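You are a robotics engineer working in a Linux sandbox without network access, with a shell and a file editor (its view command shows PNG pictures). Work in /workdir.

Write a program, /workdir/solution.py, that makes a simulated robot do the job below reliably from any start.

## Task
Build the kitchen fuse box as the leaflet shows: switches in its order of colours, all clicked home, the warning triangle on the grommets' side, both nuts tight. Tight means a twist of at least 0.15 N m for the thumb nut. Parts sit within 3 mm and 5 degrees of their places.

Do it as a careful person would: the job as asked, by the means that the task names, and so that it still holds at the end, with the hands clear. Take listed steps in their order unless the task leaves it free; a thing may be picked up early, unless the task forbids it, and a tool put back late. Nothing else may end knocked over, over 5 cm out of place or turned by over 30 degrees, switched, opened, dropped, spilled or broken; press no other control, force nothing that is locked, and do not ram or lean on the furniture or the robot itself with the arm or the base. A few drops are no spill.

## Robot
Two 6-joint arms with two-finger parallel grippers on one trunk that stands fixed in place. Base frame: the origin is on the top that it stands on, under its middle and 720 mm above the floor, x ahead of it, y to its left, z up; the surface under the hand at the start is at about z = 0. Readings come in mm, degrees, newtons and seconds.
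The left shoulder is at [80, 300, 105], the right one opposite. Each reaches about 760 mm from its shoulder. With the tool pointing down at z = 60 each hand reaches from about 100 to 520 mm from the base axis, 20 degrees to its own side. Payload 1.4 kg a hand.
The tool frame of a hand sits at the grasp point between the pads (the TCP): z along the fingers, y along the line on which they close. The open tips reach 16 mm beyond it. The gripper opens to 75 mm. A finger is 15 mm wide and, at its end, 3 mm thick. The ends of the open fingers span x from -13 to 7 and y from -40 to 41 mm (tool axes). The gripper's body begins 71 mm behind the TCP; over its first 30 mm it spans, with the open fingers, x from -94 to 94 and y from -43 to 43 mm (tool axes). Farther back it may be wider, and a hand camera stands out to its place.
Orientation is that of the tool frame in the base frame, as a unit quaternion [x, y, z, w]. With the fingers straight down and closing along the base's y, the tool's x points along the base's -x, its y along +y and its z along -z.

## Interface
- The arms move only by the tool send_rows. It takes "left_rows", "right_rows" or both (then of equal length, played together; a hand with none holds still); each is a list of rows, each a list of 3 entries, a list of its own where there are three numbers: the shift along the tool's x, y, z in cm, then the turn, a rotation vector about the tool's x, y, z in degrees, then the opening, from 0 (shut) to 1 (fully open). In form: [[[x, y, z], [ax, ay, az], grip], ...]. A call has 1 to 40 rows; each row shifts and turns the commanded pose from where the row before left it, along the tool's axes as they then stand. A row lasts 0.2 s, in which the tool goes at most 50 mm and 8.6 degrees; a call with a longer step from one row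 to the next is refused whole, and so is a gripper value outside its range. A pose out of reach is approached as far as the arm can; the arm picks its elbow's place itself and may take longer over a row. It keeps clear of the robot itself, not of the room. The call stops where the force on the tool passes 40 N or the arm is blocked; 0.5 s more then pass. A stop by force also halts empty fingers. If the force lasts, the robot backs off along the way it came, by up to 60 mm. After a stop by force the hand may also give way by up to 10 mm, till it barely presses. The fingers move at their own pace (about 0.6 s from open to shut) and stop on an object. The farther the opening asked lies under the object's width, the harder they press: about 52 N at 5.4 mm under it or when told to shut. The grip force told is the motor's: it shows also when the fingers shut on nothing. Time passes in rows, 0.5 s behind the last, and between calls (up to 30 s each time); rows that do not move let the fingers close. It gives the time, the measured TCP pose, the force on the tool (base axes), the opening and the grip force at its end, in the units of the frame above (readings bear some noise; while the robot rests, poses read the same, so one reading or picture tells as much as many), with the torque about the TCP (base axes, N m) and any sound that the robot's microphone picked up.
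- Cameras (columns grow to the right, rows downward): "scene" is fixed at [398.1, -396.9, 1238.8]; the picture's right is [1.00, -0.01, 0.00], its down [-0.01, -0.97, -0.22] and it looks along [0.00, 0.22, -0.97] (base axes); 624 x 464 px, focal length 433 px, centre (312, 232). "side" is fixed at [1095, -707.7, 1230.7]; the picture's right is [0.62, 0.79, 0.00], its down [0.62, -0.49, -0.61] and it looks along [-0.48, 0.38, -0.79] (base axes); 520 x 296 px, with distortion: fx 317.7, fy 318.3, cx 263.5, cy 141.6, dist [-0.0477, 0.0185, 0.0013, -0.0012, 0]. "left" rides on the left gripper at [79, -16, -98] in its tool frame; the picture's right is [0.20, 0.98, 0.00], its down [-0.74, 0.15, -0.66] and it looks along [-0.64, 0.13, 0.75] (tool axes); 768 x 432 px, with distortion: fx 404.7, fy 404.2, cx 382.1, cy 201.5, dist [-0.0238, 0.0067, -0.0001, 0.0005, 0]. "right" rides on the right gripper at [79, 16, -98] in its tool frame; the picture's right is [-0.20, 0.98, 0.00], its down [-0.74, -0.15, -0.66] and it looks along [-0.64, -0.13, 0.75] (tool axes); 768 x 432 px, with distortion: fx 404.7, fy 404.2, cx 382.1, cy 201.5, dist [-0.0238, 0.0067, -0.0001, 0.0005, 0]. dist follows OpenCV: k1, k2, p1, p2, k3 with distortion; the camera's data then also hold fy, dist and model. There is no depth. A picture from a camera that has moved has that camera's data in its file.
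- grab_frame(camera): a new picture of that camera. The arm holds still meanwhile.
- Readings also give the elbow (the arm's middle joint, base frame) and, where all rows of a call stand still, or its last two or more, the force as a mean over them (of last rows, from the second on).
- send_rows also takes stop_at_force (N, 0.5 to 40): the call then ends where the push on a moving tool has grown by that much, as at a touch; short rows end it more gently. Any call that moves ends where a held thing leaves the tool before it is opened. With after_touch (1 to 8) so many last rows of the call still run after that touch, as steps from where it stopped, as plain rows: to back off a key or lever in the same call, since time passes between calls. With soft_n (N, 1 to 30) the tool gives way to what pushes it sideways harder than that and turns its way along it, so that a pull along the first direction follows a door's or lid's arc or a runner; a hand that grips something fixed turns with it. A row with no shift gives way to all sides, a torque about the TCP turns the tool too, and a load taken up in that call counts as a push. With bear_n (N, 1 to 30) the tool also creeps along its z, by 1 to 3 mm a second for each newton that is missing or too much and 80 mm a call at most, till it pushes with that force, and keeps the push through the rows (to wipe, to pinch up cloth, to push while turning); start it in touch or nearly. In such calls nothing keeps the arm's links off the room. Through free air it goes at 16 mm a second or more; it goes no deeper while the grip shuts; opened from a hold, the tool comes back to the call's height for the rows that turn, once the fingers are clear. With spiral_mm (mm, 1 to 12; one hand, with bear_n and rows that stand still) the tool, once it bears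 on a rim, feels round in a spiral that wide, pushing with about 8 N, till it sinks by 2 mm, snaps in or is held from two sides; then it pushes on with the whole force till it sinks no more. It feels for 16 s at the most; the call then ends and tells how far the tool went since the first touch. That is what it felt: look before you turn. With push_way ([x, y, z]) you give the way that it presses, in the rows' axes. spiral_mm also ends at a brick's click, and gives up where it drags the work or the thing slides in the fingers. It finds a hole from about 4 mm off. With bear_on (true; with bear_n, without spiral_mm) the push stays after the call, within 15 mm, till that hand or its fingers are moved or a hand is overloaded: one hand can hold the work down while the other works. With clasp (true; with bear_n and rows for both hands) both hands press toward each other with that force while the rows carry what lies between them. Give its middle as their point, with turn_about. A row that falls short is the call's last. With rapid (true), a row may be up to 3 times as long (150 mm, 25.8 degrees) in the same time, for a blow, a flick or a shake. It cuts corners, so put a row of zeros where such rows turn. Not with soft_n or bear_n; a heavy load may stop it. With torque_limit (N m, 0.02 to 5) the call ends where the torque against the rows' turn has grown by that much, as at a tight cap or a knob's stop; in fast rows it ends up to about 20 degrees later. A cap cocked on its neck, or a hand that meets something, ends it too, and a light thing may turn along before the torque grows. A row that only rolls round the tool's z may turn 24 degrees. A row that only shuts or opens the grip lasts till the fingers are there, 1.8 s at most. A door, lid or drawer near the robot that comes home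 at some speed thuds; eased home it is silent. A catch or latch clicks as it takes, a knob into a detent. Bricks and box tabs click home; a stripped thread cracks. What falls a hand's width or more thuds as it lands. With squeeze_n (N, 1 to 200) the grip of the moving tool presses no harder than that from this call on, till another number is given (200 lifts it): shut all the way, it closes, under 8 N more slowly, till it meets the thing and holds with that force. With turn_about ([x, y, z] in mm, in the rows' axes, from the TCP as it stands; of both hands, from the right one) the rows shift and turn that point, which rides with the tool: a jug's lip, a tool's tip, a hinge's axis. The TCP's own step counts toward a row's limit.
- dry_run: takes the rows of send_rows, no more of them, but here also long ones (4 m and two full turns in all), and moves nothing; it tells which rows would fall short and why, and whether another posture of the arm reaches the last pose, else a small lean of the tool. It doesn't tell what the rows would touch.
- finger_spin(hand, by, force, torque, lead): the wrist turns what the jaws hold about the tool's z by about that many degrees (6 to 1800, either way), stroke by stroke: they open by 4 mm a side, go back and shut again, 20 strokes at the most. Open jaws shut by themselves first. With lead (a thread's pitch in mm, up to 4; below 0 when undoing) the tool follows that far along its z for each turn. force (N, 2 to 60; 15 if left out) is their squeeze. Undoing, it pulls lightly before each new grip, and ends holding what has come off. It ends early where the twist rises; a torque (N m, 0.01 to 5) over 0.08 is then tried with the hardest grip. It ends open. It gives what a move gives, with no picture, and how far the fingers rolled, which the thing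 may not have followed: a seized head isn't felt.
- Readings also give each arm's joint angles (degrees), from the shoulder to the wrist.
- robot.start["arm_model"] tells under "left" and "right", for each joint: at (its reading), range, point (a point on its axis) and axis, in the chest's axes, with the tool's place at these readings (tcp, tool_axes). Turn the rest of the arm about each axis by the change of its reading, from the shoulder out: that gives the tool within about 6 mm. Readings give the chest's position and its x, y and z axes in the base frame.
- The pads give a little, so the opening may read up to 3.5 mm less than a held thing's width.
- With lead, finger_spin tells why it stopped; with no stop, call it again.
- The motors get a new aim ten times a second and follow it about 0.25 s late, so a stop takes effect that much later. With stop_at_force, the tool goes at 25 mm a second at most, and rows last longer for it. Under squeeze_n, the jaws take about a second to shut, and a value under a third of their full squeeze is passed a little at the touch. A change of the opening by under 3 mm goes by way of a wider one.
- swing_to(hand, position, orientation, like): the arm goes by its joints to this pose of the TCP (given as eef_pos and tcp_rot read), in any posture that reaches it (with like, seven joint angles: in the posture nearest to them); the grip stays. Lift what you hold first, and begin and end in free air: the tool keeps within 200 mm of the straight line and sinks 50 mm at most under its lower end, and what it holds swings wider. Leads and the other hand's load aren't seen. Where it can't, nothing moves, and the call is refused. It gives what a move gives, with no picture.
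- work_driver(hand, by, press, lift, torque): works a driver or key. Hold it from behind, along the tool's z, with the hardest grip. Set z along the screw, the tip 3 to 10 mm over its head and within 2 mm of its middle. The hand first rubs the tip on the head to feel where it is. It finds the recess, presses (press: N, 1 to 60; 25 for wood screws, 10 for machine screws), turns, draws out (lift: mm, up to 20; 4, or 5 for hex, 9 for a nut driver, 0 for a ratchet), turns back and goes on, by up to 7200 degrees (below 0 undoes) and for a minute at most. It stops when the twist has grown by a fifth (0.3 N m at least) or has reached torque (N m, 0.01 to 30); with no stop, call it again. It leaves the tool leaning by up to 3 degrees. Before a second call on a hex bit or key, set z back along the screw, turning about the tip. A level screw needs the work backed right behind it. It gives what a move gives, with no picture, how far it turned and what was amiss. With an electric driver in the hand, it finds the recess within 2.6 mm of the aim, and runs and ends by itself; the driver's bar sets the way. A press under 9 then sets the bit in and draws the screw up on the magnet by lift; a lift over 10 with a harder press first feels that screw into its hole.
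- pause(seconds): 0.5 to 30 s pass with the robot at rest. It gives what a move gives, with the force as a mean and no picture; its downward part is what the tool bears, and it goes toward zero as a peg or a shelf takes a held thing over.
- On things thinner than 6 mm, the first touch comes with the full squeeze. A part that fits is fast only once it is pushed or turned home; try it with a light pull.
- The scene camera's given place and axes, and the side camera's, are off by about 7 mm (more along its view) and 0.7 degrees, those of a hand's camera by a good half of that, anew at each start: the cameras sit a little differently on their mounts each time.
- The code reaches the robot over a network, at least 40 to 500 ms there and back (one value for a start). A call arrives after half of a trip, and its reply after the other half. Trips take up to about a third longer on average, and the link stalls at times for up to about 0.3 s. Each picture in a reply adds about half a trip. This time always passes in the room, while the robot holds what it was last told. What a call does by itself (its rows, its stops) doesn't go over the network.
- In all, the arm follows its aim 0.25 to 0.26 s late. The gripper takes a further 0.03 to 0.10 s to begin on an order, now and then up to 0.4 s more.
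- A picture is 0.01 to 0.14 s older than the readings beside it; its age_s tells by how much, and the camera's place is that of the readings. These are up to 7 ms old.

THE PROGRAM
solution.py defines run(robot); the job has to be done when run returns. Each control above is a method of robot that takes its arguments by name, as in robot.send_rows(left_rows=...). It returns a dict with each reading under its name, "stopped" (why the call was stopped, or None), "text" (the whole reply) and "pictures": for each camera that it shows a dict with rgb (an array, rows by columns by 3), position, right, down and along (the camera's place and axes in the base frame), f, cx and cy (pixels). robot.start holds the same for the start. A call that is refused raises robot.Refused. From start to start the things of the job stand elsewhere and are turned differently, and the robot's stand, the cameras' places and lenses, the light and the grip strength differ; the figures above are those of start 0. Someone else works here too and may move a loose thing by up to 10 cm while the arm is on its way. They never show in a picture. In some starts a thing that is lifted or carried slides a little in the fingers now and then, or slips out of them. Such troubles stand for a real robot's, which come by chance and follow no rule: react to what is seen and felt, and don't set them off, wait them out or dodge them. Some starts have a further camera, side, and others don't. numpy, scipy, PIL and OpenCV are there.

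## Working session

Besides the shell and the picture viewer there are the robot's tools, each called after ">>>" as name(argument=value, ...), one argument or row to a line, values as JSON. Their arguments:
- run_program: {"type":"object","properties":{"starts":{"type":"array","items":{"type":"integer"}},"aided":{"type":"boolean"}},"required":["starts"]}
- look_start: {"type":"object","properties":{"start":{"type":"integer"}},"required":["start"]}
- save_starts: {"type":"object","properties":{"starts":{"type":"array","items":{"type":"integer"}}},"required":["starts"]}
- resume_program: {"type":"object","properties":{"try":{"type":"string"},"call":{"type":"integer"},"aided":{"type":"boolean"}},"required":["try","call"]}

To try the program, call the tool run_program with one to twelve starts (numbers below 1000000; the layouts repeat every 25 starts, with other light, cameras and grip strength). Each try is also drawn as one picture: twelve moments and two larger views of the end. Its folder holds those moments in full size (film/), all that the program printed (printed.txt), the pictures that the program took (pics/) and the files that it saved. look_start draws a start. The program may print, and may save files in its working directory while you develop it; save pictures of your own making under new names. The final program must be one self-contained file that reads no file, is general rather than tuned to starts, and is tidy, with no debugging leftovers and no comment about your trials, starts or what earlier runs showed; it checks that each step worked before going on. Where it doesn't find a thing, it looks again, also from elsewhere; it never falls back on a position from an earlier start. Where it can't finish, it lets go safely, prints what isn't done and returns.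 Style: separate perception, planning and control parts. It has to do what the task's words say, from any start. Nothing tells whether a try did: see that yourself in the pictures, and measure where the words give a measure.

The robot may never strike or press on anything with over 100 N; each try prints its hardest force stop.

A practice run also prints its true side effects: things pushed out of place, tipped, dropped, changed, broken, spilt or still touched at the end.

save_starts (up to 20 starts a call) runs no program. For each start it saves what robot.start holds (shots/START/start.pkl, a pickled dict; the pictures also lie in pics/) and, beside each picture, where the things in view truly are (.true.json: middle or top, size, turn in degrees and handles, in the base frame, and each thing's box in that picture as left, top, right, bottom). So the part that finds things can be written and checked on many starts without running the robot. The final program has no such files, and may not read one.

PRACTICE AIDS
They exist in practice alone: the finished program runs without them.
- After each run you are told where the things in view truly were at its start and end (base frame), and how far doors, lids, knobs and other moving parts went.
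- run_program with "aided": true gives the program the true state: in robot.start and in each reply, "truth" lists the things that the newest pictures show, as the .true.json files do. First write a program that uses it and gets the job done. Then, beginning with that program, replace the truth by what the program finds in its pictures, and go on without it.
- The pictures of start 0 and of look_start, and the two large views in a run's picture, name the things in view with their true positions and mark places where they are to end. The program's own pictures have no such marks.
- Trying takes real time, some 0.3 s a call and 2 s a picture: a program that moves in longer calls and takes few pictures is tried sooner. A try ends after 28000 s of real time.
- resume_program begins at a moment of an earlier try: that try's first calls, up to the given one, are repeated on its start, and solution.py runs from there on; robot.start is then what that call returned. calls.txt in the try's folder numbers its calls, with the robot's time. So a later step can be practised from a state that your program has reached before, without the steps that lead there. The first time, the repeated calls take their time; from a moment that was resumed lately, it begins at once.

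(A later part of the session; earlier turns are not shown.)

```bash
cd /workdir; cat src/60_skills.py
```

```text
# ======================================================================================================
# Control: skills of one hand
# ======================================================================================================


class Worker:
    """One arm that looks, takes, carries and fits parts."""

    PROBES = ((0, 0), (0, 0), (0.8, 0.6), (-0.8, -0.6), (0.6, -0.9), (-0.6, 0.9))
    RUNNING_SQUEEZE = 15
    SPIRAL = np.array([shift(*(0.7 + step / 20) * np.array([np.cos(step / 2), np.sin(step / 2)])) for step in range(38)])
    SLACK_TWIST = 0.18
    TIGHT_TWIST = 0.32

    def __init__(self, world, hand):
        self.world, self.hand, self.arm = world, hand, Arm(world.robot, hand)
        self.load, self.grasp = None, None

    # Going and looking

    def travel(self, goals):
        """Goes by a free path to the first of the postures to which there is one."""
        opening = round(self.grasp.width if self.load else self.arm.grip * FULL_OPENING)
        balls = hand_hull(opening, 6)
        if self.load:
            balls = np.vstack([balls, skin_balls(self.load.shape, self.load.local)])
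        for goal in [goal for goal in goals if goal is not None][:3]:
            path = find_path(self.hand, self.world.space(self.load), balls, opening, goal)
            if path is not None:
                self.arm.follow(path)
                return self.arm.regain_aim()
        raise Trouble('there is no free path')

    def park(self):
        goals = [PARKED + [more, 0, 0, 0, 0, 0] for more in (0, 15, -15)]
        if min(np.abs(goal - self.hand.joints).max() for goal in goals) > 5:
            self.travel(goals)

    def narrow(self):
        """Brings the empty fingers together, so that they hide less of the camera's picture."""
        if self.hand.opening > 8:
            self.arm.set_grip(5)

    def face(self, points, distance, near=None, used=()):
        """Goes to where the camera sees some points well, close to a posture and off the places used."""
        near = self.hand.joints if near is None else near
        self.travel(viewpoints(self.hand, round(self.arm.grip * FULL_OPENING), self.world.space(), self.world.things(), points, distance, near, used))

    def look(self):
        view = self.world.look(self.hand)
        for landmark in self.world.landmarks:
            self.world.refine(view, landmark)
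        return view

    def calibrate(self):
        """Learns the joints' offsets from views of the box from three sides."""
        box, used, seen = self.world.box, [], 0
        self.narrow()
        for _ in range(7):
            self.face(upper_points(box), 300, used=used)
            view = self.world.look(self.hand)
            used.append(view.pose[:3, 3])
            guess = find_box(view, self.world.screens(box), box.pose)
            seen += guess is not None and self.world.refine(view, box, guess).good
            if seen == 3:
                return
        raise Trouble(f'the {self.hand.side} hand does not see the box')

    def check_loose(self, part):
        """Makes sure that a loose part is about where it is thought to be, and checks on its neighbours."""
        self.world.belief.loosen(part, part.slack(1.5, 2))
        if part not in Review(self.world, self.look()).confirmed:
            raise Trouble(f'the {part.kind.name} is not seen where it was')

    def watch(self):
        """Looks at the held part and what lies round it; tells whether the part is seen in the fingers."""
        return self.world.track_held(self.look(), self.load).good

    def inspect(self, seat):
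        """Looks at a part in the box, and from a second side if it seems off its seat; tells whether it is seen there."""
        part, used, seen = seat.part, [], 0
        if seat.home:
            part.local = shift(*-seat.miss(part.local)[:3]) @ part.local
        self.world.belief.reset(part, spreads(1.5, 1.5, 1.5, 1.5))
        for _ in range(3):
            self.face(upper_points(part), 220, used=used)
            view = self.look()
            used.append(view.pose[:3, 3])
            seen += self.world.track(view, part, covariance(spreads(4, 4, 5, 5))).good
            if seen == 2 or seen and (seat.home or seat.takes(part.local, 2, 2, 4)):
                break
        return seen > 0

    # Taking and leaving

    def holds(self, grasp):
        return max(grasp.width - 4.5, 1) < self.hand.opening < grasp.width + 2

    def take(self, part, grasp, failures=()):
        """Grips a loose part; it is looked at from other places than the failures'."""
        self.face(upper_points(part), 220, leaned(self.hand, part.pose @ grasp.pose @ grasp.back), failures)
        part.question()
        self.check_loose(part)
        spare, crowded = fingers_spare(self.world.space(part), part.pose, grasp)
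        if np.isinf(crowded):
            raise Trouble(f'there is no room for the fingers at the {part.kind.name}')
        self.arm.grip = grasp.opening(spare) / FULL_OPENING
        self.travel([leaned(self.hand, part.pose @ grasp.pose @ grasp.back, 15)])
        self.check_loose(part)
        self.arm.settle(part.pose @ grasp.pose @ grasp.back, PAD, spreads(1.3, 4, 2, 2), 3)
        self.arm.straight(part.pose @ grasp.pose, 5)
        self.arm.settle(part.pose @ grasp.pose, PAD, spreads(0.9, 1, 1.2, 1.5), 4)
        self.arm.set_grip(0)
        if not self.holds(grasp):
            self.arm.set_grip(grasp.opening(spare))
            self.arm.straight(self.hand.pose @ grasp.back, learn=False)
            self.world.belief.loosen(part, part.slack(4, 8))
            raise Trouble(f'the fingers missed the {part.kind.name}')
        self.world.attach(part, self.hand, grasp.square)
        self.load, self.grasp = part, grasp.square

    @property
    def hold(self):
        """The grasp as it has come to be."""
        return Grasp(inverse(self.load.local), self.grasp.width, back=self.grasp.back)

    def tool_for(self, pose):
        """The tool's pose that gives the held part a pose."""
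        return pose @ inverse(self.load.local)

    def lift(self):
        """Raises the held part straight up till it is free."""
        rises = np.array([shift(z=z) for z in range(10, 71, 10)])
        room = self.world.space(self.load).clearance(rises @ self.load.pose, skin_balls(self.load.shape))
        self.arm.straight(rises[np.argmax(room > 3)] @ self.hand.pose, learn=False)

    def let_go(self, opening, way):
        """Opens the fingers a little and draws them back to a pose."""
        self.arm.set_grip(opening)
        self.load = self.grasp = None
        self.arm.straight(way, learn=False)

    def leave(self):
        """Lets go of the held part, which rests on the table."""
        part, grasp = self.load, self.hold
        self.world.put_down(part)
        self.let_go(grasp.opening(fingers_spare(self.world.space(part), part.pose, grasp)[0]), self.hand.pose @ grasp.back)

    def set_down(self, place):
        """Carries the held part to a place on the table and leaves it there."""
        part = self.load
        self.lift()
        self.travel([leaned(self.hand, self.tool_for(shift(z=20) @ place), 15)])
        self.watch()
        self.arm.settle(self.tool_for(LIFT @ place), part.local[:3, 3], spreads(4, 3, 1, 3), 3)
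        self.arm.straight(self.tool_for(shift(z=-1) @ place), 3, False)
        self.arm.push(self.tool_for(place), 3, apply(part.local, part.shape.middle))
        self.arm.relax()
        if apply(part.pose, part.shape.corners)[:, 2].min() > 6:
            raise Trouble(f'something lies under the {part.kind.name}')
        self.leave()

    def drag(self, place):
        """Slides the held part over the table to a place and leaves it there."""
        self.arm.straight(shift(z=1) @ self.tool_for(place), 5, False)
        self.leave()

    def abandon(self):
        """Lowers the held part onto whatever lies under it, and lets go."""
        falls = np.array([shift(z=-z) for z in range(0, 200, 2)])
        room = Space(self.world.things(self.load)).clearance(falls @ self.load.pose, skin_balls(self.load.shape))
        with contextlib.suppress(Trouble):
            self.arm.straight(falls[np.argmax(room < 1)] @ self.hand.pose, 4, False)
        self.world.forget(self.load)
        self.let_go(self.grasp.opening(LOOSE), shift(z=25) @ self.hand.pose)

    def recover(self):
        """Frees the hand after a trouble; gives the part, if any, that has left its fingers."""
        lost = None
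        if self.arm.grip == 0:
            self.arm.set_grip(0)
            if self.load and not self.holds(self.grasp):
                lost, self.load, self.grasp = self.load, None, None
            if not self.load and self.hand.opening > 1:
                self.arm.set_grip(self.hand.opening + LOOSE)
        if not self.load and self.world.space(lost).clearance(self.hand.pose[None], hand_hull(round(self.hand.opening)))[0] < 8:
            with contextlib.suppress(Trouble):
                self.arm.straight(shift(z=20) @ self.hand.pose, learn=False)
        return lost

    # Fitting

    def height(self, seat, part):
        """How far above its seat a part is thought to be."""
        return seat.miss(inverse(self.world.box.pose) @ part.pose)[2]

    def insert(self, seat, target):
        """Carries the held part to its seat, where it is to have the target pose, and fits it."""
        def tool(offset):
            return self.tool_for(self.world.box.pose @ offset @ target)

        def check():
            if not self.watch():
                raise Trouble(f'the {part.kind.name} is not seen in the fingers')
            if seat_room(self.world.space(part), seat, tool(np.eye(4)), self.grasp.width) < -1.5:
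                raise Trouble(f'the {part.kind.name} has slid too far in the fingers')

        part = self.load
        if seat.way == 'screw':
            target = inverse(self.world.box.pose) @ self.nut_stroke(seat, inverse(part.local))[1] @ part.local
        self.lift()
        self.travel([leaned(self.hand, tool(seat.entry[0]), 15)])
        check()
        for x, y in self.PROBES:
            probe = shift(x, y)
            self.arm.straight(tool(probe @ seat.entry[-1]), 4)
            check()
            self.arm.settle(tool(probe @ seat.entry[-1]), part.local[:3, 3], spreads(0.5, 1.5, 0.7, 0.7))
            self.arm.heard = ''
            if (self.start_thread if seat.way == 'screw' else self.drive)(seat, tool(probe)):
                self.world.put_in(part)
                seat.part = part
                return self.let_go(self.grasp.opening(LOOSE + 1), shift(z=18) @ self.hand.pose)
        self.arm.straight(tool(seat.entry[0]), 4, False)
        raise Trouble(f'the {part.kind.name} does not go in')

    def bear_down(self, seat, pose, point, height, forces):
        """Pushes ever harder toward a pose of the tool, till there is a click or the height shows that it is of no use."""
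        with contextlib.suppress(Trouble):
            for force in forces:
                if 'snap' in self.arm.heard or (force > 8 and (height() > seat.catch or seat.way == 'slide' and height() < 0.8)):
                    break
                self.arm.push(shift(z=max(height(), 0) - 1) @ pose, force, point)
        self.arm.relax()
        seat.home |= 'snap' in self.arm.heard

    def drive(self, seat, tool):
        """Lowers the held part into its seat and pushes it home; tells whether it went in."""
        self.arm.straight(tool, 2.5, False)
        self.bear_down(seat, tool, self.load.local[:3, 3], lambda: self.height(seat, self.load), (4, 8, 12, 16))
        return seat.home or self.watch() and self.height(seat, self.load) < seat.catch

    def press(self, seat, attitude):
        """Presses a part that is in its seat home, with the tips of the shut fingers."""
        def tool(height):
            return shift(*apply(seat.part.pose, seat.spot) + [0, 0, height]) @ attitude @ shift(*-FINGERTIP)

        self.arm.set_grip(0)
        self.travel([leaned(self.hand, tool(14), 15)])
        self.world.refine(self.look(), seat.part)
        self.arm.settle(tool(8), FINGERTIP, spreads(1, 2, 3, 4), 4)
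        self.arm.heard = ''
        self.arm.straight(tool(0), 2.5, False)
        self.bear_down(seat, tool(-1), FINGERTIP, lambda: 1.0, (4, 8, 12, 17, 23))
        self.arm.straight(tool(20), learn=False)

    # Screwing

    def nut_stroke(self, seat, grip):
        """The tool's poses for a stroke on a nut at the height of its seat."""
        poses = stroke(self.hand, self.world.space(self.load, seat.part), self.world.box.pose @ seat.pose, grip)
        if len(poses) < 5:
            raise Trouble('there is no room to turn the nut')
        return poses

    def start_thread(self, seat, tool):
        """Sets the held nut on its stud, feeling round for it if need be, and gives it a first turn; tells whether it is on."""
        nut, point = self.load, self.load.local[:3, 3]
        self.arm.straight(shift(z=5) @ tool, 2.5, False)
        if self.height(seat, nut) > seat.catch:
            self.arm.sweep(shift(z=self.height(seat, nut) - 2) @ self.SPIRAL @ tool, 3, point)
        self.arm.push(shift(z=self.height(seat, nut) - 1) @ tool, 3, point)
        height = self.height(seat, nut)
        if height > seat.catch:
            return False
        self.arm.set_grip(0, self.RUNNING_SQUEEZE)
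        self.arm.sweep(shift(z=height - 0.5) @ self.nut_stroke(seat, inverse(nut.local)), 3, point)
        self.arm.relax()
        return True

    def resists(self):
        """Turns the gripped nut on in small steps; tells whether the twist against it stays high."""
        twists = []
        for _ in range(7):
            twists.append(self.arm.sweep([about(apply(self.hand.pose, PAD), turn('z', -3.2)) @ self.hand.pose], 1, PAD))
            if len(twists) > 1 and max(twists[-2:]) < self.SLACK_TWIST:
                break
            if len(twists) > 2 and min(twists[-3:]) > self.TIGHT_TWIST:
                return True
        return False

    def measure(self, seat):
        """Looks how high a nut stands on its stud."""
        self.world.belief.loosen(seat.part, np.r_[0.3, 0.3, 1.5, 0, 0, 0])
        if not self.world.refine(self.look(), seat.part).good:
            raise Trouble('the nut is not seen on its stud')

    def tighten(self, seat, grasp):
        """Runs a nut down stroke by stroke with a light grip, and tries its twist with the hardest grip after each."""
        nut, poses = seat.part, self.nut_stroke(seat, grasp.pose)
        nut.local = shift(z=self.height(seat, nut)) @ seat.pose
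        self.world.belief.reset(nut, spreads(0.6, 1.5, 0.5, 1))
        self.arm.grip = NUT_OPENING / FULL_OPENING
        self.travel([leaned(self.hand, shift(z=self.height(seat, nut) + 18) @ poses[0], 15)])
        for count in range(3600 // (STROKE_STEP * (len(poses) - 3)) + 4):
            if count % 3 == 0:
                self.measure(seat)
                poses = self.nut_stroke(seat, grasp.pose)
            level = shift(z=max(self.height(seat, nut), 0)) @ poses
            self.arm.straight(level[0], 4, False)
            self.arm.settle(level[0], PAD, spreads(1.8, 2, 3, 6), 2)
            self.arm.set_grip(0, self.RUNNING_SQUEEZE)
            with contextlib.suppress(Trouble):
                self.arm.sweep(level[:-3], 2, PAD)
            self.arm.relax()
            self.arm.set_grip(0)
            tight = self.holds(grasp) and self.resists()
            self.arm.relax()
            self.arm.set_grip(NUT_OPENING)
            if tight:
                self.arm.straight(shift(z=20) @ self.hand.pose, learn=False)
                self.measure(seat)
                seat.home = self.height(seat, nut) < 5
                return
            self.arm.follow(self.hand.readings_for(shift(z=2) @ level[-4::-1]), False)
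            self.arm.regain_aim()
        raise Trouble('the nut does not get tight')
```

```bash
cd /workdir; cat src/70_job.py src/50_arm.py
```

```text
# ======================================================================================================
# The job
# ======================================================================================================


class Job:
    """Finds the box and the parts, then fills the seats in the leaflet's order."""

    PATIENCE = 14
    SEAT_TIME = 1500

    def __init__(self, robot):
        self.seats = leaflet_seats()
        self.kinds = list(dict.fromkeys(seat.kind for seat in self.seats))
        self.world = World(robot, self.kinds + [kind.holder for kind in self.kinds if kind.holder])
        self.workers = {hand: Worker(self.world, hand) for hand in self.world.hands}
        self.active = self.workers[self.world.hands[0]]
        self.overhead = [name for name in ('scene', 'side') if name in robot.start['pictures']]
        self.done, self.given_up, self.failed, self.failed_views, self.presses = [], [], [], [], 0

    def worker(self, hand):
        """The worker for a hand, with the other arm out of its way."""
        if self.active.hand is not hand:
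            self.active.park()
            self.active = self.workers[hand]
        return self.active

    def worker_near(self, point):
        """The worker whose arm stands nearer to a point, with some liking for the one at work."""
        return self.worker(min(self.workers, key=lambda hand: np.linalg.norm(hand.model.base - point) - 150 * (hand is self.active.hand)))

    # Finding things

    def overviews(self):
        """Views of the middle of the table: from the fixed cameras, then from each hand."""
        for name in self.overhead:
            yield self.world.view(name)
        for hand, y in itertools.product(self.workers, (0, 150, -150)):
            self.worker(hand).face(np.array([[330.0, y, 20]]), 400)
            yield self.world.look(hand)

    def locate_box(self):
        for view in self.overviews():
            pose = find_box(view, view.arms + self.world.fixtures)
            if pose is not None:
                self.world.box = Piece(self.world.belief, base_shape(), pose, on_table(pose, 30, 5))
                return self.world.refine(view, self.world.box)
        raise Trouble('the box is not to be seen')

    def survey(self, kinds, looks):
        """Looks over the table till all parts of the kinds are found and proven, or the looks are used up."""
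        ground, near = Ground(self.world), (self.world.spills or [self.world.box.middle])[-1]
        ground.take_in(self.world.view('scene'))
        for _ in range(looks):
            if not self.world.unsure(kinds):
                break
            points = ground.next_target(near)
            near = points.mean(0)
            try:
                worker = self.worker_near(near)
                worker.narrow()
                worker.face(points, 320, used=[view.pose[:3, 3] for view in ground.views])
            except SETBACKS:
                self.active.recover()
            view = self.active.look()
            Review(self.world, view, ground.views)
            ground.take_in(view)
        self.given_up = self.world.unsure(self.kinds)
        self.world.lift_fences()
        return ground

    def prepare(self):
        self.world.fences = [UNSURVEYED]
        for worker in self.workers.values():
            worker.park()
        self.locate_box()
        for hand in self.workers:
            self.worker(hand).calibrate()
        self.active.park()
        view = self.world.view('scene')
        self.world.refine(view, self.world.box)
        self.world.scenery = find_stands(view, self.world.box.pose, view.arms + self.world.things())
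        self.world.fences = self.survey(self.kinds, 36).fences()
        self.world.surveyed = True

    # Bringing parts to their seats

    def transfer(self, part, held=None):
        seat = next(seat for seat in self.seats if seat.kind is part.kind and not seat.part)
        return Transfer(self.world.hands, self.world.space(part), self.world.box.pose, seat, self.failed, held)

    def way_clearing(self, part):
        """The move that puts aside a neighbour which keeps a part from being taken, alone or with others; and that neighbour."""
        others = [other for other in self.world.loose() if other is not part and other.kind.grasps]
        others = sorted(others, key=lambda other: np.linalg.norm(other.middle - part.middle))[:4]

        def frees(*removed):
            transfer = self.transfer(part)
            transfer.space = self.world.space(part, *removed)
            return transfer.first_move(part.pose) is not None

        if frees(*others):
            for other in itertools.chain(filter(frees, others), others):
                move = self.transfer(other).aside_move(other.pose, part.middle)
                if move:
                    return move, other
        self.world.unsettle(part.middle)
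        raise Trouble(f'there is no way to take the {part.kind.name}')

    def next_move(self, seat):
        """The best move toward filling a seat, and the part that it is for."""
        unsure = self.world.unsure(self.kinds)
        self.given_up = [kind for kind in self.given_up if kind in unsure]
        if len(unsure) > len(self.given_up):
            self.survey([kind for kind in unsure if kind not in self.given_up], 7)
        if not self.world.loose(seat.kind):
            self.survey([seat.kind], 20)
        parts = self.world.loose(seat.kind)
        if not parts:
            raise Trouble(f'the {seat.kind.name} is not to be found')
        options = [option for option in ((self.transfer(part).first_move(part.pose), part) for part in parts) if option[0]]
        return min(options, key=lambda option: option[0].cost) if options else self.way_clearing(parts[0])

    def bring(self, seat):
        """Makes one move with the part in hand, or else with the part that is to be taken next."""
        worker = self.active
        if worker.load:
            moves = (self.transfer(worker.load, held).onward_move(worker.hand) for held in (worker.hold, copy.copy(worker.grasp)))
            move = next(filter(None, moves), None)
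            if move is None:
                raise Trouble(f'there is no place to set the {worker.load.kind.name} down')
        else:
            move, part = self.next_move(seat)
            worker = self.worker(move.hand)
        try:
            if not worker.load:
                worker.take(part, move.grasp, self.failed_views)
            if move.way == 'seat':
                worker.insert(seat, move.target)
            else:
                (worker.drag if move.way == 'drag' else worker.set_down)(move.target)
        except Trouble:
            self.failed.append(move)
            self.failed_views.append(worker.hand.camera.pose[:3, 3])
            raise

    def press(self, seat):
        spot = apply(seat.part.pose, seat.spot)
        for hand in sorted(self.workers, key=lambda hand: hand is not self.active.hand):
            attitude = pressing_attitude(hand, self.world.space(), spot)
            if attitude is not None:
                self.presses += 1
                return self.worker(hand).press(seat, attitude)
        raise Trouble(f'the {seat.kind.name} cannot be pressed on')

    def secure(self, seat):
        """Checks the part in a seat and presses or turns it home, or gives it up; tells whether it sits as it should."""
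        part, seen = seat.part, self.active.inspect(seat)
        if seat.home:
            return True
        if not seen:
            seat.part = None
            self.world.forget(part)
            raise Trouble(f'the {seat.kind.name} is not seen in its seat')
        if seat.way == 'screw' and seat.takes(part.local, 6, 17, 12):
            hand, grasp = turning_hold(self.world.hands, self.world.space(part), seat.kind, self.world.box.pose @ seat.pose)
            self.worker(hand).tighten(seat, grasp)
            return seat.home
        if not seat.takes(part.local, 3, seat.catch + 1.5, 8) or self.presses > 2:
            seat.part, self.presses = None, 0
            self.world.take_out(part)
            raise Trouble(f'the {seat.kind.name} sits badly')
        if seat.takes(part.local, 3, 2, 8) and (seat.way == 'slide' or self.presses > 1):
            return True
        self.press(seat)
        return False

    def recover(self, seat):
        """Frees the hand; a part that it has lost is looked for in its seat if it was close to that, or else on the table."""
        lost = self.active.recover()
        if lost and lost.kind is seat.kind and np.linalg.norm(seat.miss(inverse(self.world.box.pose) @ lost.pose)[:3]) < 15:
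            self.world.put_in(lost)
            seat.part = lost
        elif lost:
            self.world.forget(lost)
            self.world.unsettle(lost.middle)

    def fill(self, seat):
        """Fills a seat, with a limited number of moves and within a limited time."""
        self.failed, self.failed_views, self.presses = [], [], 0
        deadline = self.active.arm.reply['t'] + self.SEAT_TIME
        for _ in range(self.PATIENCE):
            try:
                if not seat.part:
                    self.bring(seat)
                elif self.secure(seat):
                    return self.done.append(seat)
            except SETBACKS as trouble:
                print(f'Trying again, as {trouble}.')
                self.recover(seat)
                if self.active.arm.reply['t'] > deadline:
                    break
        raise Trouble(f'the {seat.kind.name} could not be fitted')

    def finish(self):
        """Sets down what is still held, takes the hands clear and tells what is not done."""
        for attempt in range(5):
            try:
                if self.active.load and attempt < 3:
                    self.bring(None)
                elif self.active.load:
                    self.active.abandon()
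                self.active.park()
                break
            except SETBACKS:
                self.active.recover()
        undone = [seat.kind.name for seat in self.seats if seat not in self.done]
        print('Not done: ' + ', '.join(undone) + '.' if undone else 'The fuse box is built.')


def run(robot):
    job = Job(robot)
    try:
        job.prepare()
        for seat in job.seats:
            job.fill(seat)
    except SETBACKS as trouble:
        print(f'Stopped, as {trouble}.')
    job.finish()

# ======================================================================================================
# Control: one arm
# ======================================================================================================


class Trouble(Exception):
    """A step did not go as planned."""


# A fit or a plan that has too little to go on fails in its arithmetic; that is a setback like any other.
SETBACKS = (Trouble, ValueError, IndexError, cv2.error)


class Friction:
    """Learns how far each joint's aim has to lead it, by direction and load."""

    def __init__(self):
        self.factors = np.array([[0, -0.1, -0.1, -0.05, 0, 0], [0.6, 1.05, 1.05, 1.15, 1.15, 0.95],
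                                 [0, -0.045, 0, 0, 0, 0], [0, 0.14, 0.1, 0.2, 0, 0]]).T
        self.covariance = np.tile(np.diag([0.08, 0.25, 0.03, 0.04]) ** 2, (6, 1, 1))

    @staticmethod
    def features(directions, weight):
        load = weight - [0, 4.2, 5.2, 0.2, 0, 0]
        return np.stack([np.ones(6), directions, load, directions * load], 1)

    def lead(self, directions, weight):
        return (self.features(directions, weight) * self.factors).sum(1)

    def learn(self, directions, weight, lags):
        self.covariance += np.diag([0.01, 0.015, 0, 0]) ** 2
        for joint, features in enumerate(self.features(directions, weight)):
            if directions[joint]:
                link = self.covariance[joint] @ features
                gain = link / (features @ link + 0.18 ** 2)
                self.factors[joint] += gain * np.clip(lags[joint] - features @ self.factors[joint], -0.6, 0.6)
                self.covariance[joint] -= np.outer(gain, link)


class Arm:
    """Moves one arm by its joints, making up for their friction and their softness."""

    STIFFNESS = np.array([80.0, 80.0, 80.0, 10.0, 10.0, 10.0])
    JUMP = np.array([0.09, 0.17, 0.17, 0.14, 0.12, 0.15])

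    def __init__(self, robot, hand):
        self.robot, self.hand, self.side, self.model = robot, hand, hand.side, hand.model
        self.grip = 1.0
        self.friction = Friction()
        self.reply, self.heard, self.aim = robot.start, '', None
        self.regain_aim()

    def read(self, reply):
        """Takes in a reply's readings; the tool's position refines the rounded joint angles."""
        self.reply = reply
        self.heard += reply.get('heard') or ''
        joints = np.array(reply[self.side + '_joint angles'])[self.model.USED]
        tool = self.model.forward(joints)
        jacobian = tool[:3, :3] @ self.model.jacobian(joints)[:3]
        miss = np.array(reply[self.side + '_eef_pos']) - tool[:3, 3]
        self.hand.moved_to(joints + jacobian.T @ np.linalg.solve(jacobian @ jacobian.T + 6 * np.eye(3), miss))
        self.hand.opening = reply[self.side + '_grip_width']

    def rows(self, postures, start):
        """Rows that take the commanded pose through the postures."""
        rows = []
        for pose in self.model.forward(np.clip(postures, *(self.model.limits + [0.7, -0.7]).T)):
            count = int(max(gap(start, pose)[0] / 48, gap(start, pose)[1] / 8.4)) + 1
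            for remaining in range(count, 0, -1):
                step = to_twist(inverse(start) @ pose) / remaining
                rows.append([(step[:3] / 10).tolist(), np.degrees(step[3:]).tolist(), float(self.grip)])
                start = start @ from_twist(step)
        return rows

    def send(self, postures):
        rows = self.rows(postures, self.aim)
        for first in range(0, len(rows), 40):
            batch = rows[first:first + 40]
            try:
                reply = self.robot.send_rows(**{self.side + '_rows': batch})
            except self.robot.Refused as refusal:
                raise Trouble(f'a move was refused: {refusal}') from refusal
            for move, rotation, _ in batch:
                self.aim = self.aim @ from_twist(np.r_[np.array(move) * 10, np.radians(rotation)])
            self.read(reply)
            if reply['stopped'] or 'out of reach' in reply['text']:
                self.regain_aim()
                raise Trouble(reply['stopped'] or 'the arm fell short')

    def regain_aim(self):
        """Gives the arm a known aim where it stands; rows only tell changes, so their small losses add up."""
        aim = self.model.forward(self.hand.joints + self.lead(self.hand.joints))
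        try:
            self.read(self.robot.swing_to(hand=self.side, position=aim[:3, 3].tolist(), like=self.reply[self.side + '_joint angles'],
                                          orientation=Rotation.from_matrix(aim[:3, :3]).as_quat().tolist()))
        except self.robot.Refused:
            pass
        self.aim = aim

    def lead(self, joints, directions=0.0):
        return self.friction.lead(np.zeros(6) + directions, self.model.weight(joints))

    def follow(self, postures, learn=True):
        """Goes through the postures and comes to rest at the last, with no pull left on the joints."""
        path = np.vstack([self.hand.joints, postures])
        directions = np.clip(np.diff(path, axis=0) / 0.03, -1, 1)
        aims = [joints + self.lead(joints, way) for joints, way in zip(path[1:], directions)]
        first = path[0] + self.lead(path[0], 0.8 * directions[0])
        self.send([first] + aims + [aims[-1]] * 3 + [path[-1] + self.lead(path[-1])])
        if learn:
            run = path[-1] - path[max(0, len(path) - 5)]
            sure = (np.abs(run) > 0.5) & (run * directions[-1] >= np.abs(run))
            self.friction.learn(np.where(sure, directions[-1], 0), self.model.weight(path[-1]), aims[-1] - self.hand.joints)

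    def straight(self, pose, step=6.0, learn=True):
        """Moves the tool along a straight line to where it truly has the pose."""
        distance, angle = gap(self.hand.pose, pose)
        postures = [leaned(self.hand, stage, 15, 1.5) for stage in between(self.hand.pose, pose, int(max(distance, 3 * angle) / step) + 1)]
        if any(posture is None for posture in postures):
            raise Trouble('the pose is out of reach')
        self.follow(postures, learn)

    def settle(self, pose, point, tolerance, tries=10):
        """Nudges the tool to a pose with as few joints as will do, since each moves in small jumps.

        What counts is the error at a point of the tool's frame; the tolerance is a twist in the room's axes.
        """
        subsets, stuck = np.array(list(itertools.product([False, True], repeat=6))[1:]), np.zeros(6)
        for attempt in range(tries + 1):
            here = self.hand.pose @ shift(*point)
            scale = np.kron(np.eye(2), here[:3, :3]) / tolerance[:, None]
            error = scale @ to_twist(inverse(here) @ pose @ shift(*point))
            if np.abs(error).max() < 1 + 0.05 * attempt or attempt == tries:
                return float(np.abs(error).max())
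            jacobian = scale @ adjoint(shift(*np.negative(point))) @ self.model.jacobian(self.hand.joints)
            options = []
            for subset in subsets:
                step = np.zeros(6)
                step[subset] = np.linalg.lstsq(jacobian[:, subset], error, rcond=None)[0]
                step = np.sign(step) * np.maximum(np.abs(step), 1.3 * self.JUMP)
                options.append((((error - jacobian @ step) ** 2).sum() + ((jacobian * self.JUMP * subset) ** 2).sum(), step))
            step = min(options, key=lambda option: option[0])[1]
            start = self.hand.joints
            aim = start + step + self.lead(start, np.sign(step)) + np.where(stuck * step > 0, stuck, 0)
            kick = np.sign(step) * np.maximum(0.45 - np.abs(step), 0)
            self.send([aim + kick, aim, aim, start + step + self.lead(start)])
            stayed = (self.hand.joints - start) * step < 0.3 * step ** 2
            stuck = np.where(step == 0, stuck, np.clip(stuck + 0.2 * np.sign(step), -0.8, 0.8) * stayed)

    def give(self, joints, force, point):
        """By how much the joints' aims must lie beyond a posture for a point of the tool to push down with a force."""
        force = -force * self.hand.pose_at(joints)[2, :3]
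        torques = np.degrees(self.model.jacobian(joints)).T @ np.r_[force, np.cross(point, force)] / 1000
        return np.degrees(torques / self.STIFFNESS)

    def sweep(self, poses, force, point):
        """Goes through the poses while pushing down; gives the twist against a clockwise turn at the end, in N m."""
        path = np.vstack([self.hand.joints, self.hand.readings_for(poses)])
        directions = np.clip(np.diff(path, axis=0) / 0.1, -1, 1)
        aims = [joints + self.lead(joints, way) + self.give(joints, force, point) for joints, way in zip(path[1:], directions)]
        self.send(aims + [aims[-1]] * 2)
        return self.reply[self.side + '_moment'][2]

    def push(self, pose, force, point):
        """Pushes down with a point of the tool, which stands about at the pose; a tremor frees the joints' friction."""
        joints = self.hand.readings_for(pose)
        aim = joints + self.give(joints, force, point)
        self.send([aim + self.lead(joints, way) for way in (0.7, -0.7, 0.7, -0.7, 0)])

    def relax(self):
        self.send([self.hand.joints + self.lead(self.hand.joints)] * 2)

    def set_grip(self, opening, squeeze=200):
        self.grip = float(np.clip(opening / FULL_OPENING, 0, 1))
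        self.read(self.robot.send_rows(**{self.side + '_rows': [[[0, 0, 0], [0, 0, 0], self.grip]]}, squeeze_n=squeeze))
```

```bash
cd /workdir; cat src/25_kit.py src/40_world.py
```

```text
# ======================================================================================================
# The kit: kinds of parts, how they can be held, and their seats in the leaflet's order
# ======================================================================================================

PITCHES = (0, 11, -11, 22, -22, 33, -33, 45, -45, 55, -55, 66, -66, 78, -78, 90, -90,
           102, -102, 114, -114, 125, -125, 135, -135, 147, -147, 158, -158, 169, -169, 180)


class Grasp:
    """A pose of the tool in a part's frame, with the part's width there and a cost: the lower, the surer.

    A weak grasp lies too far from the part's middle to lift it, but will do to drag it. The way back frees the fingers.
    """

    def __init__(self, pose, width, cost=0.0, weak=False, back=shift(z=-20)):
        self.pose, self.width, self.cost, self.weak, self.back = pose, width, cost, weak, back
        self.square, self.play = self, 0.0

    def skewed(self, roll, yaw, lie):
        """The same grasp begun askew, wider and high enough over the table, on a part at a pose: it turns square as the fingers shut."""
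        grasp = Grasp(self.pose @ about(PAD, turn('x', roll) @ turn('z', yaw)), self.width, self.cost, self.weak, self.back)
        grasp.square, grasp.play = self, 0.4 * (abs(roll) + abs(yaw))
        grasp.pose = shift(*lie[2, :3] * np.clip(2.5 - grasp.headroom(lie, 13), 0, 6)) @ grasp.pose
        return grasp

    def headroom(self, lie, spare):
        """How high the open hand stays over the table, with the part at a pose."""
        hull, tool = hand_hull(self.opening(spare)), lie @ self.pose
        return (hull[:, :3] @ tool[2, :3] + tool[2, 3] - hull[:, 3]).min()

    @property
    def slant(self):
        """Degrees between the fingers and the part's own way down."""
        return float(np.degrees(np.arccos(np.clip(-self.pose[2, 2], -1, 1))))

    def opening(self, spare):
        return min(self.width + self.play + spare, FULL_OPENING)


def pinches(axis, width, spots, cost=0.0, pitches=PITCHES, weak=False):
    """Grasps that close along an axis with the pads on the spots, from both sides and pitched about that axis."""
    facing = {'x': turn('z', 90), 'y': np.eye(4), 'z': turn('x', 90)}[axis]
    return [Grasp(shift(*spot) @ facing @ turn('z', yaw) @ turn('y', -pitch) @ DOWN @ shift(*-PAD), width, cost, weak)
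            for spot in spots for yaw in (0, 180) for pitch in pitches]


class Kind:
    """A kind of part. It may lie on the table turned by any of the tumbles, and looks the same turned by the twins.

    The key is the colour by which it is spotted, and the par is a score that its fits seldom fall under.
    A kind with a holder stands upright only in that.
    """

    def __init__(self, name, shape, key, par, grasps, tumbles=(), twins=(0,), count=1, holder=None):
        self.name, self.shape, self.key, self.par, self.count, self.holder = name, shape, key, par, count, holder
        self.twins = [turn('z', angle) for angle in twins]
        self.rests = [shift(z=3 if holder else 0) @ self._resting(np.eye(4))] + [self._resting(turn(*tumble)) for tumble in tumbles]
        self.guises = [Shape(shape.solids + holder_shape(-3).solids) if holder else shape] + [shape] * len(tumbles)
        self.steady = self.rests[1:] if holder else self.rests
        self.lies = [rest @ twin for rest in self.rests for twin in self.twins[:2]]
        self._grasps = grasps
        keyed = np.vstack([solid.corners for solid in shape.solids if (solid.colour == key).all()])
        self.key_point, self.key_area = (keyed.min(0) + keyed.max(0)) / 2, np.sort(np.ptp(keyed, axis=0))[1:].prod()
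        self.family = 'dark' if max(key) < 100 else 'pale' if min(key) > 170 else 'bright'

    def laid(self, pose):
        """The pose at rest on the table that is nearest to a pose."""
        rest = max(self.lies, key=lambda rest: rest[2, :3] @ pose[2, :3])
        return planar(*apply(pose, self.shape.middle)[:2], yaw_of(pose @ inverse(rest))) @ rest

    def leanings(self):
        """Evenly spread ways in which the part may lean on other things, with its lowest corner on the table."""
        return [self._resting(turn('x', tilt) @ turn('z', angle)) for tilt, step in ((0, 360), (18, 45), (42, 30), (68, 22.5), (90, 22.5), (110, 22.5))
                for angle in np.arange(0, 360 / len(self.twins), step)]

    def _resting(self, rotation):
        middle, corners = apply(rotation, self.shape.middle), apply(rotation, self.shape.corners)
        return shift(-middle[0], -middle[1], -corners[:, 2].min()) @ rotation

    def room(self, pose, opening):
        """How far the hand is from the part, with the tool at a pose in the part's frame."""
        hull = hand_hull(opening)
        return (self.shape.distance(apply(pose, hull[:, :3])) - hull[:, 3]).min()

    def grasps(self):
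        """The grasps, raised a little where they graze the part or the table, that leave enough of both pads on the part."""
        pad = np.array([(x, 0, z) for z in np.arange(15, -6, -1) for x in np.arange(6, np.interp(z, *FINGER.T[:2]), -1)])
        kept = []
        for grasp in self._grasps:
            downward = [rest for rest in self.lies if (rest @ grasp.pose)[2, 2] < -0.38]
            if not downward:
                continue
            pose, hull = grasp.pose, hand_hull(grasp.opening(5))
            for rest in downward:
                height = (apply(rest @ pose, hull[:, :3])[:, 2] - hull[:, 3]).min()
                if -3.5 < height < 1.5:
                    pose = shift(*rest[2, :3] * (1.5 - height)) @ pose
            raised = (shift(z=rise) @ pose for rise in np.arange(0, 5, 0.7))
            pose = next((higher for higher in raised if self.room(higher, grasp.opening(5)) > 1.4), None)
            if pose is None:
                continue
            area = min((self.shape.distance(apply(pose, pad + [0, y, 0])) < 0).sum() for y in both(grasp.width / 2 - 1))
            if area > (3 if grasp.cost > 1 else 25):
                back = next(shift(z=-z) for z in range(20, 120, 6) if self.room(pose @ shift(z=-z), grasp.width / 2) > 7 or z > 110)
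                kept.append(Grasp(pose, grasp.width, grasp.cost + 60 / max(area, 25), grasp.weak, back))
        return kept


class Seat:
    """Where a part of a kind belongs in the box, and the offsets from there by which it comes in, farthest first.

    The part goes home in one of three ways: 'click', 'slide' or 'screw'. The spot is where it may be pressed on.
    A part that stops higher above its seat than the catch has missed its way.
    """

    def __init__(self, kind, pose, entry, way, spot, catch=3.2):
        self.kind, self.pose, self.way, self.spot, self.catch = kind, pose, way, np.array(spot, float), catch
        self.entry = [shift(*offset) for offset in entry]
        self.part, self.home = None, False

    def miss(self, pose):
        """The twist, in the box's axes, by which a part at a pose in the box is off this seat."""
        twists = [to_twist(shift(*-self.pose[:3, 3]) @ pose @ inverse(twin)) for twin in self.kind.twins]
        return min(twists, key=lambda twist: np.linalg.norm(twist[3:])) * [1, 1, 1, 1, 1, self.way != 'screw']

    def takes(self, pose, across, up, angle):
        """Whether a part at a pose in the box is off this seat by less than these bounds."""
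        miss = self.miss(pose)
        return np.linalg.norm(miss[:2]) < across and miss[2] < up and np.degrees(np.linalg.norm(miss[3:])) < angle


def module_grasps(poles, top):
    sideways = pinches('x', 18 * poles - 0.6, [(0, 10, 62), (0, 0, 40)] if top > 60 else [(0, 0, 38)], 0.5, PITCHES[:13])
    return sideways + pinches('z', SHOULDER, [(0, y, SHOULDER / 2) for y in both(34)], 0.8)


def switch_kind(name, colour, poles):
    nose = pinches('y', 45, [(x, 0, z) for x in (0, -2.5, 2.5) for z in (68, 63)], 0, PITCHES[:21])
    return Kind(name, switch_shape(colour, poles), colour, 1.35, nose + module_grasps(poles, NOSE_TOP), [('y', 90), ('y', -90)])


def surge_base_kind():
    clips = pinches('y', 45.4, [(x, 0, 54) for x in (0, -2.5, 2.5)], 0, PITCHES[:21])
    return Kind('surge protector base', surge_base_shape(), WHITE, 1.45, clips + module_grasps(1, 57), [('y', 90), ('y', -90)])


def bar_kind(name, colour):
    grasps = pinches('y', 14, [(0, 0, 12)]) + pinches('y', 14, [(x, 0, 12) for x in both(20)], 0.7, PITCHES[:9])
    grasps += pinches('x', 60, [(0, 0, 10)], 0.5) + pinches('z', 22.2, [(0, 0, 11.1)], 0.8)
    return Kind(name, bar_shape(colour), colour, 1.15, grasps, [('x', 90), ('x', 180)], (0, 180))


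def grommet_kind():
    grasps = pinches('y', 12.9, [(0, 0, 13)]) + pinches('x', 31.8, [(0, 0, 13)], 0.5) + pinches('z', 20.3, [(0, 0, 10.15)], 0.8)
    return Kind('cable grommet', grommet_shape(), BLACK, 1.35, grasps, [('x', 90), ('y', 90)], (0, 180), 2)


def comb_kind():
    grasps = pinches('x', 19.6, [(0, 0, 20.5), (0, 0, 22.5)], 0, PITCHES[:23] + (51, -51, 58, -58))
    grasps += pinches('y', 9.6, [(0, 0, 20.5)], 0, PITCHES[:9]) + pinches('z', 13.5, [(x, 0, 6.75) for x in (-45, -27, 27, 45)], 1.5)
    holder = Kind('comb holder', holder_shape(), SHADOW, 1.35, [], [], (0, 180))
    return Kind('busbar comb', comb_shape(), SLATE, 1.22, grasps, [('x', 90)], (0, 180), holder=holder)


def cartridge_kind():
    grasps = pinches('y', 38, [(x, 0, z) for x in (0, -2, 2) for z in (21, 19)], 0, PITCHES[:7])
    grasps += pinches('y', 38, [(0, 0, 15)]) + pinches('x', 17, [(0, 0, 15)], 0.5) + pinches('z', 24, [(0, 0, 12)], 0.8)
    return Kind('surge cartridge', cartridge_shape(), TEAL, 1.4, grasps, [('y', 90), ('x', 90), ('x', 180)], (0, 180))


def cover_kind():
    grasps = [grasp for x in (0, -25, 25, -50, 50) for grasp in pinches('y', 54.4, [(x, 0, 60)], (x / 30) ** 2, PITCHES[:11])]
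    grasps += pinches('x', 3.4, [(x, 0, 60) for x in both(91.9)], 0, PITCHES[:11], True)
    grasps += pinches('y', 54.4, [(x, 0, 60) for x in both(84)], 0, PITCHES[:11], True)
    return Kind('fuse box cover', cover_shape(), YELLOW, 1.35, grasps)


def nut_kind():
    grasps = [Grasp(turn('z', angle) @ grasp.pose, grasp.width)
              for angle in range(0, 180, 20) for grasp in pinches('y', 24.4, [(0, 0, 10.4)], 0, PITCHES[:11])]
    return Kind('thumb nut', nut_shape(), BLACK, 1.35, grasps, [], range(0, 360, 20), 2)


def window_kind():
    grasps = pinches('y', 10.2, [(0, 0, 13)], 0, PITCHES[:11]) + pinches('x', 38.4, [(0, 0, 13)], 0.5, PITCHES[:11])
    grasps += pinches('y', 54.2, [(x, 0, 6) for x in both(70)], 0, PITCHES[:11], True)
    return Kind('clear window', window_shape(), GREY, 1.6, grasps, [], (0, 180))


def leaflet_seats():
    """The seats of all parts, in the order of the leaflet's steps."""
    bars = bar_kind('blue neutral bar', DEEP_BLUE), bar_kind('green earth bar', DEEP_GREEN)
    seats = [Seat(kind, shift(*pocket, FLOOR + 1), [(0, 0, 22), (0, 0, 10)], 'click', (0, 0, 22.2)) for kind, pocket in zip(bars, POCKETS)]
    grommet, nut = grommet_kind(), nut_kind()
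    seats += [Seat(grommet, shift(*notch, FLOOR + 1), [(0, 0, 34), (0, 0, 25)], 'slide', (0, 0, 20.3)) for notch in NOTCHES]
    row = [switch_kind('red main switch', RED, 2), surge_base_kind(), switch_kind('black leakage switch', BLACK, 2)]
    row += [switch_kind(name + ' breaker', colour, 1) for name, colour in
            (('purple', PURPLE), ('blue', BLUE), ('yellow', YELLOW), ('orange', ORANGE), ('green', GREEN))]
    for kind, x in zip(row, (-72, -45, -18, 9, 27, 45, 63, 81)):
        entry = [(10, 0, 39), (0, 0, 32)] if x > 70 else [(10, 0, 31 if x > 60 else 21), (0, 0, 9)]
        seats.append(Seat(kind, shift(x, 0, RAIL), entry, 'click', (0, 0, SHOULDER) if kind is row[1] else (0, 10, NOSE_TOP)))
    seats.append(Seat(comb_kind(), shift(36, SOCKET_Y, RAIL + SHOULDER - 8.8), [(0, -6, 24), (0, 0, 13)], 'slide', (0, 0, 25.6)))
    seats.append(Seat(cartridge_kind(), shift(-45, 0, RAIL + SHOULDER), [(0, 0, 38), (0, 0, 28)], 'click', (0, 0, 24), 7.5))
    seats.append(Seat(cover_kind(), shift(z=WALL_TOP), [(0, 0, 72), (0, 0, 22)], 'slide', (0, -42, COVER_TOP)))
    seats += [Seat(nut, shift(*stud, WALL_TOP + COVER_TOP), [(0, 0, 22), (0, 0, 16)], 'screw', (0, 0, NUT_HEIGHT), 9.5) for stud in STUDS]
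    seats.append(Seat(window_kind(), shift(z=WALL_TOP + COLLAR_TOP - 4.5), [(0, 0, 18), (0, 0, 9)], 'click', (0, 0, 17.5)))
    return seats

# ======================================================================================================
# Perception: what is where
# ======================================================================================================


def on_table(pose, across, yaw, up=0.2, tilt=0.2):
    """Covariance for a thing that rests on the table at about a pose."""
    return covariance(spreads(across, up, tilt, yaw), inverse(pose) @ shift(*pose[:3, 3]))


def anyhow(shape, distance, angle):
    """Covariance for a thing that may be off its pose in all ways."""
    return covariance(spreads(distance, distance, angle, angle), shift(*shape.middle))


class Piece(Link):
    """A thing whose pose is estimated.

    A part of the kit has a kind and a score for how well it has fitted; it is proven once it has been confirmed
    along another ray than the first. A loose part lies flat on the table, or else it is leaning on other things.
    """

    leaning = False

    def __init__(self, belief, shape, pose, spread, kind=None):
        super().__init__(belief, pose, spread)
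        self.shape, self.kind, self.score, self.first_ray, self.proven = shape, kind, 0.0, None, False

    def slack(self, distance, angle):
        """Covariance for having been shifted and turned by about so much."""
        return anyhow(self.shape, distance, angle) if self.leaning else on_table(self.pose, distance, angle)

    def question(self):
        """Makes the part prove anew that it is there."""
        self.proven, self.first_ray = False, np.zeros(3)

    @property
    def middle(self):
        return apply(self.pose, self.shape.middle)

    @property
    def sure(self):
        return self.parent is not None or self.proven and self.score > 1


class World:
    """The estimates of the hands, the box, the parts and what else stands on the table.

    Fences stand for ground that has not been surveyed: they are kept clear of, but hide nothing.
    Spills are the places where parts have gone missing since the first survey; round them, parts may lie anyhow.
    """

    NOISE = np.diag(spreads(0.1, 0.1, 0.05, 0.05) ** 2)
    SLIP = np.r_[1, 0.15, 1, np.radians([0.5, 2.5, 0.5])]
    SCATTER = 190

    def __init__(self, robot, kinds):
        self.robot, self.kinds, self.belief = robot, kinds, Belief()
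        self.hands = [Hand(self.belief, robot.start, side) for side in ('left', 'right')]
        self.cameras, self.gains = {hand.side: hand.camera for hand in self.hands}, {}
        self.box, self.parts, self.scenery, self.fences, self.spills, self.surveyed = None, [], [], [], [], False
        plate = Shape([block(both(36), both(100), (0, 20), BLACK), cylinder((0, 0), 26, (20, 120), BLACK)])
        self.fixtures = [rod(np.zeros(3), np.array([0.0, 0, top]), radius) for top, radius in ((900, 21), (85, 40), (40, 53))]
        self.fixtures += [Thing(plate, shift(*hand.model.base)) for hand in self.hands]

    @property
    def landmarks(self):
        """The box, and what sits in it and is nearly as large."""
        return [self.box] + [part for part in self.parts if part.parent is self.box and part.shape.radius > 0.8 * self.box.shape.radius]

    def things(self, *left_out):
        pieces = [piece for piece in [self.box] + self.parts if piece is not None and piece not in left_out]
        return [Thing(piece.shape, piece.pose) for piece in pieces] + self.scenery + self.fixtures

    def screens(self, *left_out):
        """All that may hide a thing from a hand's camera."""
        return [Thing(hand.shape, hand.pose) for hand in self.hands] + self.things(*left_out)

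    def space(self, *left_out):
        return Space(self.things(*left_out) + self.fences)

    def view(self, name):
        """A new view from a camera; one that stands fixed is at first taken to be about where its picture says."""
        view = View(self.robot.grab_frame(camera=name)['pictures'][name], self.gains.get(name))
        if name not in self.cameras:
            self.cameras[name] = Link(self.belief, view.pose, spreads(7, 10, 0.7, 0.7))
        view.camera = self.cameras[name]
        view.arms = [part for hand in self.hands for part in hand.body]
        view.pose, self.gains[name] = view.camera.pose, view.gains
        return view

    def look(self, hand):
        """A new view from a hand's camera; the fingers in it tell how the camera sits."""
        view = self.view(hand.side)
        terms = carried([(hand.camera, np.eye(6))], inverse(hand.camera.local), -1)
        prior = self.belief.spread(terms) + 4 * self.NOISE
        held = [Thing(part.shape, part.pose) for part in self.parts if part.parent is hand]
        fit = align(view, Thing(hand.shape, hand.pose), held, prior)
        if fit.good:
            self.belief.update(terms, prior, fit)
        view.pose = hand.camera.pose
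        return view

    def _prior(self, view, piece):
        """The terms and the covariance of the twist by which a piece may show off its place; its distance shows only by its size."""
        terms = piece.terms() + carried(view.camera.terms(), inverse(view.pose) @ piece.pose, -1)
        depth = np.r_[(apply(inverse(piece.pose), view.pose[:3, 3]) - piece.shape.middle) * 0.22 / piece.shape.radius, 0, 0, 0]
        return terms, self.belief.spread(terms) + self.NOISE + np.outer(depth, depth)

    def refine(self, view, piece, guess=None):
        """Fits a piece to a view, beginning at a guessed pose if there is one, and takes the fit in if it is good."""
        terms, prior = self._prior(view, piece)
        twist = np.zeros(6) if guess is None else to_twist(inverse(piece.pose) @ guess)
        fit = align(view, Thing(piece.shape, piece.pose), self.screens(piece), prior, twist)
        if fit.good:
            self.belief.update(terms, prior, fit)
            view.pose = view.camera.pose
        return fit

    def track(self, view, part, slack):
        """Refines a part that may have moved by a covariance; it is taken to have done so if that fits clearly better."""
        prior = self._prior(view, part)[1]
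        near = align(view, Thing(part.shape, part.pose), self.screens(part), prior)
        if near.score < part.kind.par + 0.2:
            far = align(view, Thing(part.shape, part.pose), self.screens(part), prior + slack)
            if not near.good or far.score > near.score + 0.12:
                self.belief.loosen(part, slack)
        return self.refine(view, part)

    def add(self, kind, pose, doubt, score, ray, leaning=False):
        part = Piece(self.belief, kind.shape, pose, np.zeros(6), kind)
        part.score, part.first_ray, part.leaning = score, ray, leaning
        self.belief.loosen(part, part.slack(doubt, doubt))
        self.parts.append(part)
        return part

    def forget(self, part):
        self.spills += [part.middle] * self.surveyed
        self.parts.remove(part)
        self.belief.remove(part)

    def spilled(self, points):
        """Whether points lie round a spill."""
        return np.any([np.linalg.norm((points - spill)[..., :2], axis=-1) < self.SCATTER for spill in self.spills], 0)

    def unsettle(self, point):
        """The parts round a point may have been knocked about."""
        for part in self.loose():
            if part.kind.grasps and np.linalg.norm((part.middle - point)[:2]) < self.SCATTER:
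                part.question()
                part.score = min(part.score, 1.0)

    def lift_fences(self):
        """Takes away the fences in which parts have turned out to lie."""
        parts = [part for part in self.loose() if part.sure]
        self.fences = [fence for fence in self.fences if all(overlap(part, fence) < 6 for part in parts)]

    def loose(self, kind=None):
        """The parts that are neither held nor in their seats, of one kind or of all."""
        return [part for part in self.parts if part.parent is None and kind in (None, part.kind)]

    def missing(self, kinds):
        return [kind for kind in kinds if sum(part.kind is kind for part in self.parts) < kind.count]

    def unsure(self, kinds):
        return [kind for kind in kinds if sum(part.kind is kind and part.sure for part in self.parts) < kind.count]

    def attach(self, part, hand, grasp):
        """The fingers have shut on a part, which centres it and turns it square between them."""
        miss = to_twist(inverse(part.pose @ grasp.pose) @ hand.pose) * [1, 0, 1, 0, 1, 0]
        part.parent, part.local = hand, inverse(grasp.pose @ from_twist(miss))
        self.belief.reset(part, covariance(self.SLIP + [0, 0.2, 0, 0.005, 0, 0.005], inverse(part.local) @ shift(*PAD)))

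    def track_held(self, view, part):
        """Refines a held part, which may have slid in the fingers."""
        slip = covariance(self.SLIP, inverse(part.local) @ shift(*PAD))
        self.belief.loosen(part, slip)
        return self.track(view, part, 16 * slip)

    def put_down(self, part):
        """A held part now rests on the table, in the way that is nearest to its pose."""
        part.local, part.parent, part.leaning = part.kind.laid(part.pose), None, False
        self.belief.reset(part, on_table(part.local, 3, 4))

    def take_out(self, part):
        """A part in the box is no longer counted as sitting in its seat."""
        part.local, part.parent, part.leaning = part.pose, None, True
        self.belief.reset(part, spreads(2, 2, 3, 3))

    def put_in(self, part):
        """A held part now sits in the box."""
        part.parent, part.local = self.box, inverse(self.box.pose) @ part.pose
        self.belief.reset(part, spreads(1.2, 1.2, 1, 1))
```

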